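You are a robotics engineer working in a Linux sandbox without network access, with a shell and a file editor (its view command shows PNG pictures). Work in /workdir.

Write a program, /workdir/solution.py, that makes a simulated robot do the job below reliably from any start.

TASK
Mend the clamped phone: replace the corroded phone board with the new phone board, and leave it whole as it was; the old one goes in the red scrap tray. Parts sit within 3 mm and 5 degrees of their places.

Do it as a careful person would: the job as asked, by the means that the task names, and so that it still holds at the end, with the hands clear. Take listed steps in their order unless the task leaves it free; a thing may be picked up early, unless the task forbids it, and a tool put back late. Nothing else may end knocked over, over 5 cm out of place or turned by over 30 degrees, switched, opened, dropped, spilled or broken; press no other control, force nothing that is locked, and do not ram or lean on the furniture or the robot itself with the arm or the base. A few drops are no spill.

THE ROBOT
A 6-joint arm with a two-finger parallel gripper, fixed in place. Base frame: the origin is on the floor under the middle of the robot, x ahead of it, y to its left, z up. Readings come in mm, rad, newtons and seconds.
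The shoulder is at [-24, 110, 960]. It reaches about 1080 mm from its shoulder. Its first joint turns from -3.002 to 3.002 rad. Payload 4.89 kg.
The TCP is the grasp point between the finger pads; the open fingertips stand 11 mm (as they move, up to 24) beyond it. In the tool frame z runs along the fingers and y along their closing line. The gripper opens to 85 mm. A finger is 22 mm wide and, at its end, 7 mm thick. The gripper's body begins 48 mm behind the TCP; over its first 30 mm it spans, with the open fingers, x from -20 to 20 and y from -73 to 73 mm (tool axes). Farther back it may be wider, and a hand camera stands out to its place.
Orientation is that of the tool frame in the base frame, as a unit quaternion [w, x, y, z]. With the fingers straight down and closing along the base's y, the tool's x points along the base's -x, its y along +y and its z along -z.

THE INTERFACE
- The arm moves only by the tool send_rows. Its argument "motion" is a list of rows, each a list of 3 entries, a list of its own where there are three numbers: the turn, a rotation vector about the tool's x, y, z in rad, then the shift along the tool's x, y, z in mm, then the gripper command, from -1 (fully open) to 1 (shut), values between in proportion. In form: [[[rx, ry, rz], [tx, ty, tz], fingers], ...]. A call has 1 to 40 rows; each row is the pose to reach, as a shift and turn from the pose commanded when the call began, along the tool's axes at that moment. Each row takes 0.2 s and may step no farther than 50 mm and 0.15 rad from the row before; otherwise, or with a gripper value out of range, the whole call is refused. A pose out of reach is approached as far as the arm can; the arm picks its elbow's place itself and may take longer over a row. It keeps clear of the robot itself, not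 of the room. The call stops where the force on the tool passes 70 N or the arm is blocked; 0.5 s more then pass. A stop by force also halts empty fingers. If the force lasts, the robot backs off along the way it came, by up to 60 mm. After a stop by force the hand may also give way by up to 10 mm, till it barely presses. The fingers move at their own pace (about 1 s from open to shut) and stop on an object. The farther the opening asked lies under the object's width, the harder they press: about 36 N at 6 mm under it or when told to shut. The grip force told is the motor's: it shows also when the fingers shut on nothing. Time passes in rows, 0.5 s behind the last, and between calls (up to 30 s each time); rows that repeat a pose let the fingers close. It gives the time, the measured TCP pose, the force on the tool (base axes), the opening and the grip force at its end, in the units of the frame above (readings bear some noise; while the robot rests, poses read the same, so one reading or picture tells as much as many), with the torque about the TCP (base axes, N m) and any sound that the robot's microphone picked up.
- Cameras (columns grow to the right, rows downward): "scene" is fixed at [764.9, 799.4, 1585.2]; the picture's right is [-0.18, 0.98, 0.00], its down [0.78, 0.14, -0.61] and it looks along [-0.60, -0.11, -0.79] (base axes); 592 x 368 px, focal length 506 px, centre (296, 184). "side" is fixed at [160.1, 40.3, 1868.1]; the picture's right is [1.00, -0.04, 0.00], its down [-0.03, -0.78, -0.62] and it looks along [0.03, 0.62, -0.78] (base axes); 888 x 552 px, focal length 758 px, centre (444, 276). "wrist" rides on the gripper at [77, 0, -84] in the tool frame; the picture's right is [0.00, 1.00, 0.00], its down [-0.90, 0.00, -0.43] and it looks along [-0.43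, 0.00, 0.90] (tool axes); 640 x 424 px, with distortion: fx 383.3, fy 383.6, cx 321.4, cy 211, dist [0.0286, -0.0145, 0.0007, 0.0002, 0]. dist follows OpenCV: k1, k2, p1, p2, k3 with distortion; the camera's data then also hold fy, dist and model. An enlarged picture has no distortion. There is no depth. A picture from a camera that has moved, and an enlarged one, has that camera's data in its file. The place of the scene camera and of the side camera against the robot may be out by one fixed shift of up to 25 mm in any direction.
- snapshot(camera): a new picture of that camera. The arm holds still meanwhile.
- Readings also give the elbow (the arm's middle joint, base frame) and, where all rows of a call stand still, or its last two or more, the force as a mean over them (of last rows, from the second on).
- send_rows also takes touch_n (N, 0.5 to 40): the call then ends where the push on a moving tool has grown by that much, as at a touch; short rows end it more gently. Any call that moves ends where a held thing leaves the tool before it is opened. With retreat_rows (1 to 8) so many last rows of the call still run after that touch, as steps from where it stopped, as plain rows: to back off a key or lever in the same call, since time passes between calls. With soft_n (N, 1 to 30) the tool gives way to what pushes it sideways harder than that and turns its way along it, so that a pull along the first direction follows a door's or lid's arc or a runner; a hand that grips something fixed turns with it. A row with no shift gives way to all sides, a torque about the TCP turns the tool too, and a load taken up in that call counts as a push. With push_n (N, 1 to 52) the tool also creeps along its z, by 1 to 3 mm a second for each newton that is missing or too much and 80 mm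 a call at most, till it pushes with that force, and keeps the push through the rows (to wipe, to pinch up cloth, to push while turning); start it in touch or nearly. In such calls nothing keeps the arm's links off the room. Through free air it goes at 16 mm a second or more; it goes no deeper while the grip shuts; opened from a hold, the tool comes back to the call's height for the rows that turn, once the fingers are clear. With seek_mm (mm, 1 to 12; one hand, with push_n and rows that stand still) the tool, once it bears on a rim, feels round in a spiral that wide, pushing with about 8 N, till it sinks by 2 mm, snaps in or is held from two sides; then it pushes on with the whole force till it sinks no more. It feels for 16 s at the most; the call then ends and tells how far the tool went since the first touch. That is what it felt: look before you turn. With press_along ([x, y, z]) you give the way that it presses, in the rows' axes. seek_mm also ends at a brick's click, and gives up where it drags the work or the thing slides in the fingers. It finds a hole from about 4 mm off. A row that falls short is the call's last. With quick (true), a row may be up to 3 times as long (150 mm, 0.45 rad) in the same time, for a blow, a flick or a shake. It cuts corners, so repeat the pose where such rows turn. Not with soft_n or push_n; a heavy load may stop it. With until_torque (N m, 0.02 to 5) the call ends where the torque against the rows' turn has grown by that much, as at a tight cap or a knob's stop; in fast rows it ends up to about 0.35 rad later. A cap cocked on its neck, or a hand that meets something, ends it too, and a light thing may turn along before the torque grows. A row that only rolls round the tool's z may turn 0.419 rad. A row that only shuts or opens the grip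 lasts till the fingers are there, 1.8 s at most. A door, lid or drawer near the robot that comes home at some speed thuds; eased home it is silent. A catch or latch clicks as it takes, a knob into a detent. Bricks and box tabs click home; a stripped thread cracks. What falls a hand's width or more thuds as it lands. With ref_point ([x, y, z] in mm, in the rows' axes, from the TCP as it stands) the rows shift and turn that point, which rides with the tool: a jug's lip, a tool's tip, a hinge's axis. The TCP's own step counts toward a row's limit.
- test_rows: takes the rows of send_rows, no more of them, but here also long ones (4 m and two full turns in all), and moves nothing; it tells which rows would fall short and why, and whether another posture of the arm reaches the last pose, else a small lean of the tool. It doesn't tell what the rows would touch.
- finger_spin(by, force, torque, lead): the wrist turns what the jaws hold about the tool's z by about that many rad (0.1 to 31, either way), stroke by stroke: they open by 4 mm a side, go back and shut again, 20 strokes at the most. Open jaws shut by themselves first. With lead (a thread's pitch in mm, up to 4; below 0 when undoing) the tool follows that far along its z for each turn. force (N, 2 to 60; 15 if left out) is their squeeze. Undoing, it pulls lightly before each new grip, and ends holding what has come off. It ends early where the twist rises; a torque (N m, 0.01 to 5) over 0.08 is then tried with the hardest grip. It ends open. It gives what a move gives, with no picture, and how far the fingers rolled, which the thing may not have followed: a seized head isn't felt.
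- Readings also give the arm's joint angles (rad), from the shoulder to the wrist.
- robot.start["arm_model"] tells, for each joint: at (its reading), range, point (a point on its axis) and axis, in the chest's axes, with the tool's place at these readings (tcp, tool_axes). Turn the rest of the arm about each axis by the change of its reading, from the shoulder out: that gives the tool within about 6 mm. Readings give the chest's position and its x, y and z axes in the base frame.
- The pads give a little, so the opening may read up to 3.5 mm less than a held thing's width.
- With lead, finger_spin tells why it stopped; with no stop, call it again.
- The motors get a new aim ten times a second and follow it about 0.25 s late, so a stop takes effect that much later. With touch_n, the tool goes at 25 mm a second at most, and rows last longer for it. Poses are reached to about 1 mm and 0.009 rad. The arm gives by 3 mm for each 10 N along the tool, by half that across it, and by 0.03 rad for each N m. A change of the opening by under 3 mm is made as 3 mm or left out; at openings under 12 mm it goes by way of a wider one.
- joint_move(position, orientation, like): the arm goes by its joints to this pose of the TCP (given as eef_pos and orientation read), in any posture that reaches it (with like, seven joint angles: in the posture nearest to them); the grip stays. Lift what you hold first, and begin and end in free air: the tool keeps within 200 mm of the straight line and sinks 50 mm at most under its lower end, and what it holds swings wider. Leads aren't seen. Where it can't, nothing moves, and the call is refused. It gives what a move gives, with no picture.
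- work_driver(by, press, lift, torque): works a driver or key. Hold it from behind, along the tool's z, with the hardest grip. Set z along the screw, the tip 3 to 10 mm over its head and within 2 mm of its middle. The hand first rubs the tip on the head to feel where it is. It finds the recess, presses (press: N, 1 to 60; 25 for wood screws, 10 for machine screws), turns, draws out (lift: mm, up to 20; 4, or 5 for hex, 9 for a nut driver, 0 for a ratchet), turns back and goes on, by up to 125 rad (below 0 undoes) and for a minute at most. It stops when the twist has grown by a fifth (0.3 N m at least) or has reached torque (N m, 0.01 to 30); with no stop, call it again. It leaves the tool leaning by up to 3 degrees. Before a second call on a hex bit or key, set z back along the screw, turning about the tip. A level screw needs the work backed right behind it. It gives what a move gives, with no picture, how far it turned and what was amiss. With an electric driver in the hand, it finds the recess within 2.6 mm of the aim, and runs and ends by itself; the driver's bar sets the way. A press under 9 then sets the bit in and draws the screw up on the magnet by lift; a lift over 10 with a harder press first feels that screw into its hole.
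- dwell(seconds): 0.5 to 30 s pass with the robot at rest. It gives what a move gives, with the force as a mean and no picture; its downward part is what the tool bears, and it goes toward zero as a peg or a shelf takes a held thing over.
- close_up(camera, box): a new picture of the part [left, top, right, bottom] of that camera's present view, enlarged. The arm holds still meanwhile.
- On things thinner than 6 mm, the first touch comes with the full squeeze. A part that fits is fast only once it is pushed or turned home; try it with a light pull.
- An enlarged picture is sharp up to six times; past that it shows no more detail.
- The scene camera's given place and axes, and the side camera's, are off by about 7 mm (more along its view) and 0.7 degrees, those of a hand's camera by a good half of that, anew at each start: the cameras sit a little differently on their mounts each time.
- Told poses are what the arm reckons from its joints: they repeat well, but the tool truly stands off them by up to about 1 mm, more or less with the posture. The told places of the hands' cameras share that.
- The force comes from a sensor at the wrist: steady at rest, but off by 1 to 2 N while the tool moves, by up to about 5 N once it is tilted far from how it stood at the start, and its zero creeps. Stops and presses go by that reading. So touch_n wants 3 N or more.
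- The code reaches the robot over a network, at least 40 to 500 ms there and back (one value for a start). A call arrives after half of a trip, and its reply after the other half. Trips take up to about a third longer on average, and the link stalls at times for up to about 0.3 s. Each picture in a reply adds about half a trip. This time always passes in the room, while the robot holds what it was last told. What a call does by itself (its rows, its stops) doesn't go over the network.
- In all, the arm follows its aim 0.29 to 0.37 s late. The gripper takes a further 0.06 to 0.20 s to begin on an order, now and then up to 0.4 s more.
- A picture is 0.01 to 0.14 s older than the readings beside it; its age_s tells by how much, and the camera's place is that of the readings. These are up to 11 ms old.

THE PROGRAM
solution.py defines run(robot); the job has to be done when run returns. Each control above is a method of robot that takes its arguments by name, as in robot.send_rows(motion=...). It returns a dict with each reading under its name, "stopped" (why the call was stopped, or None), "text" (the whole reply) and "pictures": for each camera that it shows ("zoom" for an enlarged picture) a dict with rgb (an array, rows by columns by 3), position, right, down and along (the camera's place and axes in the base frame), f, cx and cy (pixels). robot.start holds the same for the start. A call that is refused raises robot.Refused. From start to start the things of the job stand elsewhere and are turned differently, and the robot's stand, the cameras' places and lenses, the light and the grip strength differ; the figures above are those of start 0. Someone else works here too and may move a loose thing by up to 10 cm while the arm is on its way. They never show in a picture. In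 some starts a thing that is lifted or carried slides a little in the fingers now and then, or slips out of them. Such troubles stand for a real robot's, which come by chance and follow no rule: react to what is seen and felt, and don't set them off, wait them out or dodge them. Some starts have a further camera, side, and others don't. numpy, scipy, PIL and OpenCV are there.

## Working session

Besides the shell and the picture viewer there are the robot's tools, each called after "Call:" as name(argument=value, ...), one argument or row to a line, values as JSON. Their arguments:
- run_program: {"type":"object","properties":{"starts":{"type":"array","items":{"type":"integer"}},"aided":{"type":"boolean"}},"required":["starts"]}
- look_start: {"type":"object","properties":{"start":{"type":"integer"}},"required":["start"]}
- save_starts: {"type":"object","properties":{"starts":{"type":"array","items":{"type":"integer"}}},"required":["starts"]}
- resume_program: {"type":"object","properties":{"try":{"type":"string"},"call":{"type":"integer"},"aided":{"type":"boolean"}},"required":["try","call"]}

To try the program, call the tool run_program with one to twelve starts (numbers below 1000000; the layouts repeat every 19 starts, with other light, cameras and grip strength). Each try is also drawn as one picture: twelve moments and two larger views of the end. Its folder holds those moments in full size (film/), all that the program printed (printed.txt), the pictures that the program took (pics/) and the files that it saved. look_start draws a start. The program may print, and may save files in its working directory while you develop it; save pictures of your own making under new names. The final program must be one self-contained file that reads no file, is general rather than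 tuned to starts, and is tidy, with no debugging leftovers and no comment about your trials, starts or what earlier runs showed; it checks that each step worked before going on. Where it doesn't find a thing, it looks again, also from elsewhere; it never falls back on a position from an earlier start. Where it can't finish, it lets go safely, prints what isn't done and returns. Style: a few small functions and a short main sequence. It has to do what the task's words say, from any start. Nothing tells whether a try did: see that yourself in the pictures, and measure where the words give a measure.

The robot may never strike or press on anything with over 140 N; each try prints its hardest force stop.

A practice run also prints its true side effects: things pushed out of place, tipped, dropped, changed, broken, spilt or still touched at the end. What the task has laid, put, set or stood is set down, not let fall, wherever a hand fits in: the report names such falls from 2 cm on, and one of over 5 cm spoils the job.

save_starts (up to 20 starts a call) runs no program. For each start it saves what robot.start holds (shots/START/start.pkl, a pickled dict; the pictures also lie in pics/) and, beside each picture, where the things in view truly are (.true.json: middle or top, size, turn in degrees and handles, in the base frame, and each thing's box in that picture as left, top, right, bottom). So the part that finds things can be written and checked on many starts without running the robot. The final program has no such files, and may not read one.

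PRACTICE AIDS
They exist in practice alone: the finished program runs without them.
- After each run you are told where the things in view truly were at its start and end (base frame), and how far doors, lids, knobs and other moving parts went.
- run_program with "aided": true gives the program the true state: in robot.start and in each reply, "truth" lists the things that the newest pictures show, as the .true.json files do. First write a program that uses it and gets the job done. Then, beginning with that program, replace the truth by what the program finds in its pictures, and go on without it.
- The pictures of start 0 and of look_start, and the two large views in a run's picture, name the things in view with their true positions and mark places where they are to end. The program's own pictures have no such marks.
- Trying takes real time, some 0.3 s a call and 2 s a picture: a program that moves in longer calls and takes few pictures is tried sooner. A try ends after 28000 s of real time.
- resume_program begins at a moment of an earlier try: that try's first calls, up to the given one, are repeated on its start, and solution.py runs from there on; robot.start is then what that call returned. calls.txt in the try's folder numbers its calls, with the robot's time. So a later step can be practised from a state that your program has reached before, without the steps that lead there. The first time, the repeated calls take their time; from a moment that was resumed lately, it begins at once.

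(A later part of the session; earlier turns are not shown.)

```bash
cd /workdir && paste <(grep PROBE runs/018_start16/log.txt | sed 's/PROBE //; s/phone //; s/ module//' | awk '{printf "%-95s\n",$0}') <(grep PROBE runs/018_start18/log.txt | sed 's/.*from/from/'); grep -E "SLID|NO SNAP|DROP|MOVED|BAD|NOT SEAT" runs/018_start1[68]/log.txt
```

```text
new board 0 0 0 from -0.1 -0.4 at 0.4 -0.6 above -0.6 [-0.6, 0.0, 0.3]                         	from 0.3 0.1 at 0.2 -0.0 above 0.1 [-0.1, 0.1, 0.4] 
new board 1 0 0 from 1.6 -0.7 at 1.8 -0.5 above 8.3 [0.3, -0.3, 0.4]                           	from 1.1 -0.4 at 0.7 -0.1 above 4.5 [0.1, -0.8, 0.1] 
new board -1 0 0 from -0.6 0.1 at -0.4 -0.4 above -0.7 [-0.3, 0.0, 1.1]                        	from -0.6 -0.3 at -0.4 0.6 above 0.3 [-0.8, -1.2, 1.7] 
new board 1.7 0 0 from 2.1 -0.5 at 2.1 -0.7 above 8.4 [-0.2, -0.2, -0.1]                       	from 1.9 0.3 at 2.2 0.4 above 9.0 [0.0, -1.6, 0.6] 
new board -1.7 0 0 from -1.2 -0.2 at -0.6 -0.5 above -0.4 [-0.4, -0.4, 0.2]                    	from -0.8 0.5 at -0.3 0.6 above 3.0 [0.9, -0.2, -0.8] 
new board 2.5 0 0 from 3.8 -0.7 at 4.1 -0.2 above 8.6 [-0.6, -0.4, 0.1]                        	from 2.7 0.5 at 2.5 0.6 above 9.1 [-0.5, -0.8, 1.0] 
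new board -2.5 0 0 from -1.7 -0.1 at -1.1 -0.2 above 2.5 [0.9, 0.3, -0.7]                      	from -2.3 0.9 at -2.1 0.2 above 9.1 [-0.5, -0.8, 0.3] 
new board 0 1 0 from 0.4 0.9 at -0.1 0.8 above 7.7 [0.7, 0.0, -0.3]                            	from 0.6 0.9 at 0.0 0.6 above 0.2 [0.2, -1.0, 0.6] 
new board 0 -1 0 from 0.3 -1.4 at 0.2 -1.1 above -0.4 [0.0, -0.6, -0.1]                        	from 0.3 -0.9 at 0.0 -1.3 above 9.0 [0.4, -0.8, 0.9] 
new board 0 1.7 0 from 0.3 1.6 at 0.1 1.6 above 8.4 [0.2, -0.4, -0.4]                          	from 0.1 1.2 at -0.4 1.0 above 0.2 [-0.3, -1.3, 0.9] 
new board 0 -1.7 0 from 0.4 -1.4 at 0.4 -1.1 above -0.3 [-0.7, -0.1, 0.6]                      	from -0.1 -2.8 at 0.1 -2.5 above 8.8 [-0.6, -0.1, 0.2] 
new board 0 2.5 0 from 0.2 3.0 at 0.2 3.0 above 8.3 [0.1, -0.8, 0.0]                           	from 0.1 1.8 at 0.0 1.0 above 2.8 [-0.7, -3.3, 0.1] 
new board 0 -2.5 0 from 0.8 -1.9 at 0.3 -1.4 above 6.8 [-1.1, 1.2, -0.2]                       	from 0.1 -2.6 at 0.3 -2.7 above 9.2 [-0.1, -0.4, 0.4] 
new board 0 0 1 from 0.1 -0.2 at 0.0 -0.2 above -0.5 [-0.1, -1.0, 0.0]                         	from 0.3 -0.2 at 0.5 -0.5 above 8.9 [-0.2, -0.5, 0.6] 
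new board 0 0 -1 from 0.0 -0.5 at -0.1 -0.6 above 6.6 [0.1, 0.0, 0.2]                          	from 0.2 -0.3 at 0.9 -0.4 above 9.0 [-0.9, -0.6, 0.8] 
new board 0 0 2 from 0.1 -0.5 at 0.5 -0.4 above 7.0 [0.4, -0.3, 0.5]                           	from 0.4 -0.2 at 0.2 -0.5 above 8.8 [-0.9, -0.5, 0.7] 
inner frame 0 0 0 from 0.5 -0.2 at 0.0 -0.2 above 0.8 [-1.0, -0.2, 0.9]                        	from -0.0 0.3 at -0.0 0.1 above 0.9 [0.0, -0.8, 0.2] 
inner frame 1 0 0 from 1.4 -0.4 at 1.1 -0.4 above 3.9 [-0.5, -0.9, 0.4]                        	from 0.5 -0.5 at 0.3 0.1 above 0.7 [-0.5, -0.2, 1.3] 
inner frame -1 0 0 from -0.3 0.2 at -0.3 -0.0 above 0.9 [0.0, -0.2, 0.8]                       	from -1.1 -0.3 at -0.4 -0.0 above 0.6 [0.0, 0.0, 0.8] 
inner frame 1.7 0 0 from 2.6 0.1 at 2.3 0.3 above 4.2 [-0.3, -0.8, 1.2]                        	from 2.3 -0.1 at 2.3 -0.0 above 4.0 [-0.5, -0.5, 0.9] 
inner frame -1.7 0 0 from -1.0 0.3 at -0.8 0.1 above 0.8 [-0.3, 0.1, 0.5]                      	from -1.1 0.8 at -0.2 0.1 above 0.6 [0.3, -1.0, 1.1] 
inner frame 2.5 0 0 from 3.3 -0.1 at 3.1 -0.2 above 4.1 [0.1, -0.3, 0.7]                       	from 2.5 0.1 at 3.2 -0.2 above 3.9 [-1.1, -1.1, 1.7] 
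inner frame -2.5 0 0 from -2.0 -0.2 at -0.8 -0.4 above 2.8 [1.4, 1.7, -0.3]                    	from -1.9 -0.2 at -1.4 -0.1 above 3.7 [0.9, -0.3, 0.2] 
inner frame 0 1 0 from 0.3 0.8 at -0.1 0.2 above 0.8 [-0.5, -1.7, 0.1]                         	from -0.1 1.4 at 0.2 0.6 above 1.6 [-0.5, -0.5, -0.8] 
inner frame 0 -1 0 from 0.9 -0.6 at -0.1 -0.4 above 0.6 [-1.3, -0.9, 0.1]                      	from 0.7 -0.9 at 0.4 -1.5 above 3.6 [-1.1, -0.5, 1.0] 
inner frame 0 1.7 0 from 0.5 1.6 at 0.4 1.8 above 3.8 [-0.4, -0.7, 0.8]                        	from -0.1 1.5 at -0.1 1.5 above 3.8 [-0.2, -1.0, 1.4] 
inner frame 0 -1.7 0 from 0.5 -2.5 at 0.5 -1.5 above 3.4 [-0.2, 0.1, 0.2]                      	from -0.1 -2.3 at 0.3 -2.2 above 3.8 [-1.4, -1.1, 2.4] 
inner frame 0 2.5 0 from 0.2 2.3 at 0.3 2.3 above 3.9 [0.3, 0.2, 1.1]                          	from -0.2 1.6 at 0.8 2.5 above 4.0 [-0.5, 0.0, 1.2] 
inner frame 0 -2.5 0 from 0.0 -2.3 at 0.4 -2.3 above 4.1 [0.5, 0.1, 1.1]                       	from 0.2 -2.9 at 0.3 -2.5 above 3.9 [-0.3, -0.8, 0.7] 
inner frame 0 0 1 from 0.0 0.6 at 0.1 -0.2 above 2.1 [-0.1, -0.9, 0.6]                         	from -0.4 0.5 at 0.4 0.3 above 0.8 [-1.1, 0.5, 0.3] 
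inner frame 0 0 -1 from -0.1 -0.2 at -0.2 -0.1 above 2.4 [0.1, -0.8, 0.8]                      	from 0.3 0.2 at 0.3 0.3 above 2.8 [-0.7, -0.1, 0.7] 
inner frame 0 0 2 from -0.1 -0.3 at 0.4 -0.0 above 4.2 [0.0, -0.2, 0.7]                        	from 0.2 0.2 at 0.5 0.3 above 2.5 [-1.3, -0.8, 0.1] 
thick battery 0 0 0 from 0.6 -0.1 at 0.4 -0.4 above 2.6 [-0.2, -1.7, -1.1]                     	from 0.2 -0.8 at 0.1 -0.3 above 0.9 [-0.9, -1.2, 0.9] 
thick battery 1 0 0 from 0.8 0.5 at 1.1 0.4 above 3.5 [0.0, -0.3, 1.0]                         	from 1.2 0.1 at 0.4 -0.4 above 1.3 [-0.3, -1.7, 1.4] 
thick battery -1 0 0 from -0.9 -0.5 at -0.6 -0.5 above 0.8 [0.0, 0.2, 0.5]                     	from -1.3 -0.4 at -1.3 0.0 above 3.6 [-0.8, -0.7, 0.6] 
thick battery 1.7 0 0 from 1.4 -0.2 at 1.6 -0.4 above 3.6 [0.1, -0.1, 1.0]                     	from 1.3 -0.2 at 1.4 0.3 above 3.6 [-0.9, -0.8, 0.3] 
thick battery -1.7 0 0 from -1.2 -0.3 at -0.7 -0.5 above 0.7 [0.9, 0.4, 0.9]                   	from -2.3 0.1 at -1.9 0.3 above 3.7 [0.4, -0.5, 0.6] 
thick battery 2.5 0 0 from 2.1 -0.2 at 3.2 0.3 above 3.5 [0.0, -0.2, 1.1]                      	from 2.7 0.0 at 3.0 0.2 above 3.6 [-0.3, -0.8, 1.2] 
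thick battery -2.5 0 0 from -2.0 0.1 at -2.5 0.0 above 3.5 [0.4, 0.2, 1.3]                     	from -2.6 -0.3 at -2.2 -0.2 above 3.5 [-1.0, -0.9, 0.4] 
thick battery 0 1 0 from -0.1 1.1 at -0.1 1.1 above 3.4 [0.3, 0.0, 0.8]                        	from -0.6 1.1 at -0.1 1.4 above 3.6 [0.0, -1.0, 0.9] 
thick battery 0 -1 0 from 0.1 -0.4 at -0.1 -0.8 above 0.8 [-0.3, 0.7, 1.1]                     	from 0.4 -1.3 at 0.1 -0.5 above 1.1 [-0.3, -0.8, 1.0] 
thick battery 0 1.7 0 from 0.1 2.3 at 0.2 2.1 above 3.4 [-0.1, -0.2, 0.6]                      	from 0.2 1.9 at 0.5 1.9 above 3.8 [-0.5, -1.1, 0.7] 
thick battery 0 -1.7 0 from -0.1 -1.9 at -0.1 -2.0 above 3.4 [-0.3, 0.8, 1.5]                  	from 0.3 -2.0 at -0.1 -0.8 above 2.4 [0.3, -0.4, -0.2] 
thick battery 0 2.5 0 from -0.3 2.1 at -0.1 2.3 above 3.5 [0.0, 0.0, 1.2]                      	from 0.1 2.3 at 0.3 2.7 above 3.8 [-0.1, -1.3, 1.0] 
thick battery 0 -2.5 0 from -0.1 -2.2 at -0.0 -2.2 above 3.4 [0.2, 0.6, 1.3]                   	from 0.0 -1.8 at 0.2 -2.1 above 3.8 [-0.2, -1.2, 1.4] 
thick battery 0 0 1 from -0.1 0.1 at 0.3 -0.1 above 3.6 [0.2, 0.6, 1.5]                        	from 0.5 0.2 at 0.5 0.5 above 3.7 [-0.7, -0.2, 0.9] 
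thick battery 0 0 -1 from -0.0 0.2 at 0.3 0.1 above 3.5 [-0.2, -0.1, 0.6]                      	from 0.4 0.5 at 0.5 -0.4 above 4.1 [-0.2, -0.7, 1.2] 
thick battery 0 0 2 from -0.0 0.2 at -0.0 0.1 above 3.3 [-0.6, 0.3, 1.7]                       	from -0.2 -0.1 at 0.5 0.1 above 6.5 [-0.2, -0.9, 0.9] 
loudspeaker 0 0 0 from -0.3 -0.5 at 0.4 -0.2 above 1.4 [-0.1, 0.2, 1.0]                        	from 0.4 0.0 at 0.2 0.0 above 0.8 [-0.1, -0.2, 1.8] 
loudspeaker 1 0 0 from 1.3 0.2 at 0.4 -0.2 above 2.6 [-0.1, -0.1, 0.1]                         	from 1.4 -0.6 at 0.8 0.5 above 2.3 [-1.1, -0.9, 0.6] 
loudspeaker -1 0 0 from -0.6 0.1 at -0.2 -0.2 above 1.5 [-0.3, 0.1, 1.0]                       	from -0.2 -0.2 at -0.4 0.3 above 0.9 [0.4, -0.6, 0.7] 
loudspeaker 1.7 0 0 from 1.7 -0.6 at 0.7 0.0 above 2.3 [-0.7, -2.9, 0.2]                       	from 1.9 -0.1 at 1.2 0.2 above 2.2 [-3.3, -0.4, -0.1] 
loudspeaker -1.7 0 0 from -1.9 0.5 at -0.6 -0.3 above 1.5 [0.5, 0.0, 1.2]                      	from -1.4 0.5 at -0.5 0.0 above 1.0 [0.6, -0.3, 1.1] 
loudspeaker 2.5 0 0 from 3.1 -0.0 at 3.2 -0.2 above 2.4 [-0.6, 0.3, 1.3]                       	from 3.8 0.4 at 3.3 0.2 above 1.8 [-0.4, -0.4, 1.2] 
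loudspeaker -2.5 0 0 from -1.3 -0.0 at -0.8 -0.3 above 1.4 [0.8, 0.5, 0.9]                     	from -1.5 0.6 at -0.5 0.2 above 0.7 [0.0, -1.0, 0.7] 
loudspeaker 0 1 0 from 0.5 0.8 at 0.2 0.1 above 2.8 [0.1, -0.9, 0.4]                           	from 0.2 1.4 at 0.2 0.7 above 1.0 [-0.9, -0.7, 0.3] 
loudspeaker 0 -1 0 from 0.1 -1.3 at 0.3 -0.7 above 1.3 [-0.9, 0.2, 1.2]                        	from 0.3 -0.6 at -0.1 -0.1 above 2.8 [0.2, -0.5, 0.3] 
loudspeaker 0 1.7 0 from 0.2 1.8 at 0.1 0.4 above 1.6 [1.1, -2.0, 0.7]                         	from 0.3 0.7 at 0.2 0.6 above 0.7 [-0.6, -1.6, 1.5] 
loudspeaker 0 -1.7 0 from 0.5 -1.7 at 0.2 -0.7 above 3.0 [-2.2, 0.0, -0.1]                     	from 0.4 -2.6 at 0.4 -2.5 above 2.2 [-0.4, -0.5, 1.4] 
loudspeaker 0 2.5 0 from 0.4 2.5 at 0.0 2.4 above 2.5 [-0.4, 0.7, 1.5]                         	from -0.4 1.8 at -0.1 2.4 above 1.7 [0.1, -0.8, 0.9] 
loudspeaker 0 -2.5 0 from -0.0 -1.9 at 0.5 -2.2 above 1.9 [-0.1, 1.2, 1.1]                     	from 0.5 -3.1 at 0.4 -2.7 above 2.0 [-0.5, -1.0, 0.7] 
loudspeaker 0 0 1 from -0.3 0.1 at 0.2 0.0 above 1.4 [0.0, 0.4, 1.3]                           	from 0.5 -0.3 at 0.3 -0.2 above 0.7 [-0.4, -0.8, 0.7] 
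loudspeaker 0 0 -1 from -0.2 -0.0 at 0.2 -0.0 above 1.4 [0.1, -0.2, 0.3]                       	from 0.0 0.0 at 0.0 -0.2 above 0.9 [-0.2, -0.1, 1.3] 
loudspeaker 0 0 2 from 0.0 0.2 at 0.2 -0.1 above 1.5 [0.5, 0.1, 1.4]                           	from 0.0 -0.3 at -0.1 0.0 above 0.8 [-0.3, -0.6, 0.4] 
ribbed cover 0 0 0 from -0.3 -0.0 at -0.3 -0.0 above 0.4 [-0.2, 0.0, 1.3]                      	from 0.4 -0.6 at -0.1 -0.1 above 0.9 [-0.5, -0.6, 0.4] 
ribbed cover 1 0 0 from 0.9 -0.1 at 0.2 -0.1 above 2.4 [-2.1, -2.0, -0.5]                      	from 1.4 0.0 at 0.2 0.3 above 0.7 [-1.0, -0.5, 0.6] 
ribbed cover -1 0 0 from -1.1 -0.3 at -0.8 -0.2 above 0.5 [-0.1, 0.4, 1.2]                     	from -1.3 -0.1 at -0.7 0.0 above 0.7 [0.1, -0.2, 1.3] 
ribbed cover 1.7 0 0 from 1.6 -0.5 at 1.1 -0.5 above 3.1 [0.2, 0.2, 1.6]                       	from 1.7 0.0 at 1.2 -0.1 above 3.4 [0.2, -1.2, 1.4] 
ribbed cover -1.7 0 0 from -1.3 -0.0 at -1.2 -0.3 above 0.4 [0.4, 1.6, 1.6]                    	from -1.1 0.0 at -0.7 0.2 above 0.7 [0.0, -0.4, 0.8] 
ribbed cover 2.5 0 0 from 2.2 -0.4 at 1.7 -0.5 above 3.0 [0.8, 0.5, 2.6]                       	from 3.2 0.0 at 3.3 -0.3 above 3.5 [0.3, -0.5, 1.0] 
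ribbed cover -2.5 0 0 from -2.3 -0.0 at -1.3 -0.2 above 0.4 [0.6, 1.5, 1.3]                    	from -2.2 0.2 at -1.7 0.2 above 3.3 [0.4, -0.4, 0.0] 
ribbed cover 0 1 0 from 0.9 1.2 at 0.6 1.0 above 2.9 [-0.4, 0.4, 1.7]                          	from -0.1 1.3 at 0.1 0.4 above 0.6 [-0.8, -1.2, 0.7] 
ribbed cover 0 -1 0 from 0.9 -1.7 at 0.4 -1.2 above 2.6 [-0.9, 0.3, 1.5]                       	from 0.5 -1.0 at -0.1 -1.4 above 3.6 [-0.2, -0.9, -0.1] 
ribbed cover 0 1.7 0 from 0.4 1.4 at 0.5 1.4 above 3.3 [-0.1, 0.5, 1.0]                        	from 0.1 1.3 at 0.0 0.6 above 0.9 [-0.3, -1.5, 0.7] 
ribbed cover 0 -1.7 0 from 0.4 -1.7 at 0.4 -1.1 above 2.5 [-0.4, 0.1, 1.5]                     	from -0.4 -2.0 at -0.1 -2.2 above 3.6 [-0.6, -0.6, 0.2] 
ribbed cover 0 2.5 0 from 0.1 2.4 at 0.1 2.1 above 3.2 [0.6, 0.2, 1.3]                         	from 0.4 2.3 at 0.1 2.2 above 3.4 [-0.4, -0.2, 1.0] 
ribbed cover 0 -2.5 0 from 0.5 -2.7 at 0.7 -2.7 above 3.1 [0.4, 0.4, 1.9]                      	from -0.4 -2.5 at 0.2 -2.9 above 3.5 [-0.4, 0.1, 0.8] 
ribbed cover 0 0 1 from 0.4 -0.3 at -0.4 -0.0 above 0.6 [-0.5, -0.1, 1.4]                      	from 0.5 -0.7 at 0.1 -0.6 above 3.6 [-0.2, -1.1, 0.3] 
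ribbed cover 0 0 -1 from -0.2 0.0 at -0.4 -0.2 above 0.4 [0.3, -0.2, 1.8]                      	from -0.1 -0.8 at 0.0 0.1 above 0.7 [-0.6, -1.1, 1.2] 
ribbed cover 0 0 2 from -0.6 -0.3 at -0.6 -0.5 above 3.1 [-0.1, 0.3, 1.7]                      	from 0.1 -0.3 at -0.4 -0.1 above 3.4 [-1.2, -0.4, 0.1] 
```

```bash
cd /workdir; ls; wc -l *.py; cat p1_vision.py
```

```text
aided.py
body.py
cal.pkl
cal2.pkl
col.pkl
ds.py
lib.py
mont.py
p1_vision.py
pics
rot.py
runs
shots
solution.py
start0
t1.py
t2.py
t3.py
t4.py
t5.py
tex.pkl
v0.py
view
  163 aided.py
   16 body.py
   17 ds.py
   54 lib.py
   10 mont.py
  298 p1_vision.py
    8 rot.py
  173 solution.py
   34 t1.py
   39 t2.py
   32 t3.py
    8 t4.py
   36 t5.py
  103 v0.py
  991 total
"""Replace the corroded board of the clamped phone with the new one.

The phone is opened layer by layer, the old board goes into the scrap tray, and the new board and
the layers go back in. Every thing is located by fitting its shape and colours to pictures.
Lengths are in mm. A pose is a 4 x 4 matrix; a thing's origin is the middle of its underside, with
x along its length and z up.
"""
import cv2
import numpy as np
from scipy.spatial.transform import Rotation


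# ---------------------------------------------------------------- poses

def step(x=0, y=0, z=0, turn=(0, 0, 0)):
    """The pose that lies a shift and a rotation vector away from the origin."""
    pose = np.eye(4)
    pose[:3, :3], pose[:3, 3] = Rotation.from_rotvec(turn).as_matrix(), (x, y, z)
    return pose


def level(xy, z, yaw):
    return step(xy[0], xy[1], z, (0, 0, yaw))


def between(start, end):
    """Shift and rotation vector from one pose to another, in the axes of the first."""
    change = np.linalg.inv(start) @ end
    return change[:3, 3], Rotation.from_matrix(change[:3, :3]).as_rotvec()


def place(pose, points):
    return points @ pose[:3, :3].T + pose[:3, 3]


def yaw_of(pose):
    return np.arctan2(pose[1, 0], pose[0, 0])


def tilt_of(pose):
    return np.arccos(min(abs(pose[2, 2]), 1.0))


# ---------------------------------------------------------------- the things of the job

# log(red / green), log(blue / green) and the range of log brightness, all against the bench top.
COLOURS = {
    "olive": (-0.12, -0.34, -1.6, 0.3), "green": (-0.74, -0.42, -1.5, 0.2), "brown": (0.28, -0.37, -1.4, 0.2),
    "red": (0.74, -0.06, -1.6, 0.2), "purple": (0.60, 0.38, -1.4, 0.1), "cream": (0.04, -0.10, -0.4, 0.9),
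    "white": (0.02, -0.03, -0.1, 0.9), "slate": (-0.02, 0.04, -1.1, -0.3), "black": (0.0, 0.01, -3.0, -0.85),
    "metal": (0.0, -0.01, -0.7, 0.9), "bench": (0.0, 0.0, -0.6, 0.35)}


def oblong(x0, x1, y0, y1, gap=2.0):
    """Points all round a rectangle, anticlockwise."""
    corners = np.array([(x0, y0), (x1, y0), (x1, y1), (x0, y1), (x0, y0)], float)
    return np.vstack([np.linspace(a, b, int(np.abs(b - a).max() / gap) + 1, endpoint=False)
                      for a, b in zip(corners, corners[1:])])


def circle(radius):
    angles = np.linspace(0, 2 * np.pi, 32, endpoint=False)
    return radius * np.c_[np.cos(angles), np.sin(angles)]


class Thing:
    """A box of one colour with marks on its top.

    A mark is a colour (None: any but the box's own) and an outline. seat is the thing's place in the
    phone (along it, and above the bench), tips how far above its underside the fingertips take it.
    """

    def __init__(self, name, size, colour, marks=(), seat=None, tips=None, catch=True):
        self.name, self.size, self.colour, self.marks = name, np.array(size, float), colour, marks
        self.seat, self.tips, self.catch = seat, tips, catch
        self.length, self.width, self.height = size
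        x, y = self.size[:2] / 2
        gap = np.sqrt(x * y) / 8
        grid = np.array([(a, b) for a in np.linspace(2 - x, x - 2, int(2 * x / gap))
                         for b in np.linspace(2 - y, y - 2, int(2 * y / gap))])
        self.patches = []                   # points, colour, whether it should show there, weight
        for shade, outline in marks[::-1]:
            depth = np.array([cv2.pointPolygonTest(np.float32(outline), tuple(p), True) for p in grid])
            self.add_patch(grid[depth > 1], shade or colour, bool(shade), 0.7 if shade else 0.2)
            grid = grid[depth < -1]
        self.add_patch(grid, colour, True, 1.0)
        for corner, other in (((x + 3, y), (x + 3, -y)), ((x, y + 3), (-x, y + 3))):
            for side in (-1, 1):
                self.add_patch(side * np.linspace(corner, other, 12), colour, False, 0.45, (0, self.height))

    def add_patch(self, points, colour, shows, weight, heights=None):
        points = points[np.random.default_rng(0).permutation(len(points))[:70]]
        layers = [np.c_[points, np.full(len(points), z)] for z in heights or (self.height,)]
        self.patches.insert(0, (np.array(layers), colour, shows, weight))

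    def borders(self, eye):
        """Sharp colour borders seen from a point: points, their directions, a point inside, its colour."""
        half, middle = self.size / 2, np.array([0, 0, self.height / 2])
        for along in range(3):
            across = [(along + 1) % 3, (along + 2) % 3]
            for signs in np.array([(1, 1), (1, -1), (-1, 1), (-1, -1)]):
                if np.sum(signs * (eye - middle)[across] > half[across]) == 1 and half[along] > 3:
                    points = np.zeros((int(half[along]), 3))
                    points[:, along] = np.linspace(1.5 - half[along], half[along] - 1.5, len(points))
                    points[:, across] = signs * half[across]
                    yield points + middle, np.eye(3)[along], middle, self.colour
        for shade, outline in self.marks:
            if shade in ("purple", "black"):
                points = np.c_[outline, np.full(len(outline), self.height)]
                yield points, (np.roll(points, 1, 0) - np.roll(points, -1, 0)) / 4, points.mean(0), shade


BOARD_MARKS = [(None, oblong(-15, 15, -22, 22)), (None, oblong(-48, -24, -17, -1)), (None, oblong(24, 36, -8, 4))]
COVER = Thing("cover", (135, 56, 12.3), "olive", [(None, oblong(27, 50, -12, 12))], (0, 25), 2)
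SPEAKER = Thing("loudspeaker", (26, 36, 10), "slate", [("black", circle(10)), ("metal", circle(4))], (38, 25), 3)
BATTERY = Thing("battery", (68, 42, 10), "cream", [("purple", oblong(-33, 33, 8, 20)), (None, oblong(-30, 4, -17, -7))],
                (-18, 25), 1.5)
FRAME = Thing("inner frame", (135, 56, 4.3), "black", [("white", oblong(-51, 15, -20, 20))], (0, 20.3), -4)
OLD_BOARD = Thing("corroded board", (124, 44, 1), "brown", BOARD_MARKS, (0, 18), -3.5, catch=False)
NEW_BOARD = Thing("new board", (124, 44, 1), "green", BOARD_MARKS, (0, 18), -3.5, catch=False)
TRAY = Thing("scrap tray", (160, 84, 20), "red")


# ---------------------------------------------------------------- seeing

def likeness(rgb, colour):
    """How well white-balanced pixels match a colour, from 0 to 1."""
    log = np.log(rgb + 0.05)
    red, blue, darkest, lightest = COLOURS[colour]
    a, b, bright = log[..., 0] - log[..., 1] - red, log[..., 2] - log[..., 1] - blue, log.mean(-1)
    strength, hue = np.hypot(red, blue), np.arctan2(blue, red)
    miss = ((a * np.cos(hue) + b * np.sin(hue)) / (0.025 + 0.3 * strength + 0.02 * bright ** 2)) ** 2
    miss += ((b * np.cos(hue) - a * np.sin(hue)) / (0.035 + 0.08 * strength + 0.02 * bright ** 2)) ** 2
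    miss += ((bright - np.clip(bright, darkest, lightest)) / 0.13) ** 2
    return np.exp(-miss / 2).astype(np.float32)


class View:
    """A picture and its camera. mount corrects the camera's told pose; hidden are solids before it."""

    def __init__(self, picture, mount=np.eye(4), hidden=()):
        self.lens = picture
        axes = Rotation.from_matrix(np.c_[picture["right"], picture["down"], picture["along"]])
        self.camera = step(*picture["position"], axes.as_rotvec()) @ mount
        rgb = picture["rgb"].astype(np.float32)
        self.clear = np.pad(np.ones(np.subtract(rgb.shape[:2], 4), np.uint8), 2)
        for corners in hidden:
            cv2.fillConvexPoly(self.clear, cv2.convexHull(np.int32(self.project(corners))), 0)
        grey = rgb[(self.clear > 0) & (np.ptp(rgb, axis=2) < 0.2 * rgb.max(2)) & (rgb.min(2) > 50)]
        self.rgb = rgb / (np.median(grey, axis=0) if len(grey) else 128)
        self.smooth = cv2.GaussianBlur(self.rgb, (0, 0), 0.8)
        self.maps = {}

    def like(self, colour):
        if colour not in self.maps:
            self.maps[colour] = likeness(self.smooth, colour)
        return self.maps[colour]

    def project(self, points, camera=None):
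        camera, lens = self.camera if camera is None else camera, self.lens
        local = (points - camera[:3, 3]) @ camera[:3, :3]
        depth = np.maximum(local[..., 2], 1)
        x, y = np.clip(local[..., 0] / depth, -1.5, 1.5), np.clip(local[..., 1] / depth, -1.5, 1.5)
        k1, k2, p1, p2 = lens.get("dist", np.zeros(4))[:4]
        r2 = x * x + y * y
        scale = 1 + (k1 + k2 * r2) * r2 + 2 * (p1 * y + p2 * x)
        return np.stack([lens["cx"] + lens["f"] * (x * scale + p2 * r2),
                         lens["cy"] + lens.get("fy", lens["f"]) * (y * scale + p1 * r2)], -1) - 0.5

    def on_plane(self, columns, rows, z):
        """Roughly where the rays through these pixels come down to a height."""
        lens = self.lens
        rays = np.c_[columns - lens["cx"], rows - lens["cy"], np.full(len(rows), lens["f"])] @ self.camera[:3, :3].T
        return self.camera[:3, 3] + rays * ((z - self.camera[2, 3]) / np.minimum(rays[:, 2], -1))[:, None]

    def index(self, pixels):
        rows, columns = self.clear.shape
        return (np.clip(pixels[..., 1] + 0.5, 0, rows - 1).astype(int),
                np.clip(pixels[..., 0] + 0.5, 0, columns - 1).astype(int))


def rate(views, thing, poses):
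    """How well the thing at each of these poses would explain the views, from 0 to 1."""
    score = np.ones(len(poses))
    for layers, colour, shows, weight in thing.patches:
        points = layers[:, None] @ poses[:, :3, :3].transpose(0, 2, 1) + poses[:, None, :3, 3]
        agree, seen = 0.5, 1.0
        for view in views:
            at = view.index(view.project(points))
            like, clear = view.like(colour)[at].min(0), view.clear[at].min(0)
            agree, seen = agree + ((like if shows else 1 - like) * clear).sum(1), seen + clear.sum(1)
        score *= 1 - weight + weight * agree / seen
        if weight == 1:
            score *= agree / seen * np.minimum(seen / layers.shape[1], 1) ** 0.5
    return score


def search(views, thing, heights, rise=False, tilted=False):
    """The best of many poses, sown on patches of the thing's colour and then improved by trial."""
    rng = np.random.default_rng(0)
    sown = []
    for layers, colour, shows, _ in thing.patches:
        for view in views:
            rows, columns = np.nonzero(view.like(colour) * view.clear > 0.5)
            if shows and colour not in ("slate", "metal", "white") and len(rows):
                pick, z = rng.integers(len(rows), size=2000), rng.choice(heights, 2000)
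                turns = rng.uniform(-1, 1, (2000, 3)) * (np.pi, 0.5 * tilted, 0.5 * tilted)
                offsets = Rotation.from_euler("ZYX", turns).apply(rng.choice(layers[0], 2000))
                sown.append(np.c_[view.on_plane(columns[pick], rows[pick], z + offsets[:, 2]) - offsets, turns])
    if not sown:
        return None

    def poses(trials):
        result = np.tile(np.eye(4), (len(trials), 1, 1))
        result[:, :3, :3], result[:, :3, 3] = Rotation.from_euler("ZYX", trials[:, 3:]).as_matrix(), trials[:, :3]
        return result

    trials, spread = np.vstack(sown), np.array([1, 1, rise or tilted, 0.02, 0.025 * tilted, 0.03 * tilted])
    trials = trials[np.argsort(-rate(views, thing, poses(trials)))]
    for keep, size in ((120, 7), (80, 6), (50, 4), (30, 3), (20, 3), (12, 2), (8, 1.5), (6, 1), (4, 0.7)):
        brood = trials[:keep, None] + rng.normal(size=(keep, 1600 // keep, 6)) * spread * size
        brood[:, 0], brood[:, 1] = trials[:keep], trials[:keep] + (0, 0, 0, np.pi, 0, 0)
        brood[:, 1, 4:] *= -1
        scores = rate(views, thing, poses(brood.reshape(-1, 6))).reshape(keep, -1)
        trials = brood[np.arange(keep), scores.argmax(1)][np.argsort(-scores.max(1))]
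    return poses(trials[:1])[0]


def match_borders(view, thing, pose, reach):
    """For points on the thing's borders: where the picture shows them, and the border's normal there."""
    offsets, found = np.arange(-reach - 4, reach + 4.1, 0.5), []
    for points, way, inside, colour in thing.borders(place(np.linalg.inv(pose), view.camera[:3, 3])):
        pixels = view.project(place(pose, points))
        along = view.project(place(pose, points + way)) - pixels
        along /= np.linalg.norm(along, axis=1, keepdims=True) + 1e-9
        normal = along[:, ::-1] * (1, -1)
        normal *= np.sign(((pixels - view.project(place(pose, inside))) * normal).sum(1, keepdims=True))
        lines = pixels[:, None] + offsets[:, None] * normal[:, None]
        profile = np.mean([cv2.remap(view.rgb, np.float32(lines + side * along[:, None]), None, cv2.INTER_LINEAR)
                           for side in (-1.5, 0, 1.5)], axis=0)
        like, slope = likeness(profile, colour), np.linalg.norm(profile[:, 9:-5] - profile[:, 5:-9], axis=2)
        before, here, after = slope[:, :-2], slope[:, 1:-1], slope[:, 2:]
        merit = here * (here >= before) * (here > after) * like[:, 2:-14] * (1 - 0.9 * like[:, 14:-2])
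        merit *= np.exp(-0.5 * (offsets[8:-8] / reach) ** 2) * view.clear[view.index(lines[:, 8:-8])]
        best = np.arange(len(points)), merit.argmax(1)
        shift = offsets[8:-8][best[1]] + (before - after)[best] / (4 * np.minimum((before - 2 * here + after)[best], -1e-6))
        found.append(np.c_[points, pixels + np.clip(shift, -reach, reach)[:, None] * normal, normal][merit[best] > 0.02])
    return np.split(np.vstack(found), [3, 5], axis=1)


def refine(views, thing, pose, spread, mount_spread=(0,) * 6, reaches=(8, 5, 3, 2)):
    """Fit the thing's borders; spread tells how far each shift and turn is expected to be off.

    Returns the pose and, if mount_spread allows one, the correction of the camera's mount.
    """
    spread, cameras = np.r_[spread, mount_spread], [view.camera for view in views]
    free = np.eye(12)[spread > 0] * spread
    x = np.zeros(len(free))

    def unpack(x):
        change = x @ free
        return pose @ step(*change[:3], change[3:6]), step(*change[6:9], change[9:])

    def misfit(x):
        at, mount = unpack(x)
        return np.concatenate([((view.project(place(at, points), camera @ mount) - pixels) * normals).sum(1)
                               for view, camera, (points, pixels, normals) in zip(views, cameras, matches)])

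    for reach in reaches:
        matches = [match_borders(view, thing, unpack(x)[0], reach) for view in views]
        slopes = np.array([misfit(x + 1e-3 * unit) - misfit(x) for unit in np.eye(len(x))]) * 1e3
        for _ in range(5):
            miss = misfit(x)
            weighted = slopes * 0.5 / (1 + (4 * miss / reach) ** 2)
            x = x - np.linalg.solve(weighted @ slopes.T + np.eye(len(x)), weighted @ miss + x)
        for view, camera in zip(views, cameras):
            view.camera = camera @ unpack(x)[1]
    return unpack(x)


FLAT = (10, 10, 0, 0, 0, 0.2)
LOOSE = (10, 10, 10, 0.2, 0.2, 0.2)
IN_FINGERS = (5, 0.5, 5, 0.005, 0.1, 0.01)
MOUNT = (4, 4, 6, 0.007, 0.007, 0.007)


def tip_reach(opening):
    """How far the fingertips stand beyond the TCP; they swing on links."""
    return np.sqrt(57.5 ** 2 - (opening / 2 - 5.5) ** 2) - 33


def finger_solids(tool, opening, margin):
    """Corners of two solids that enclose the fingers."""
    inner, tip = opening / 2 - margin, tip_reach(opening) + margin
    profile = [(inner, tip), (inner + 9 + 2 * margin, tip), (inner + 20 + 2 * margin, tip - 15), (inner, -25), (90, -40),
               (inner, -55)]
    return [place(tool, np.array([(x, side * y, z) for y, z in profile for x in (-11 - margin, 11 + margin)]))
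            for side in (-1, 1)]
```

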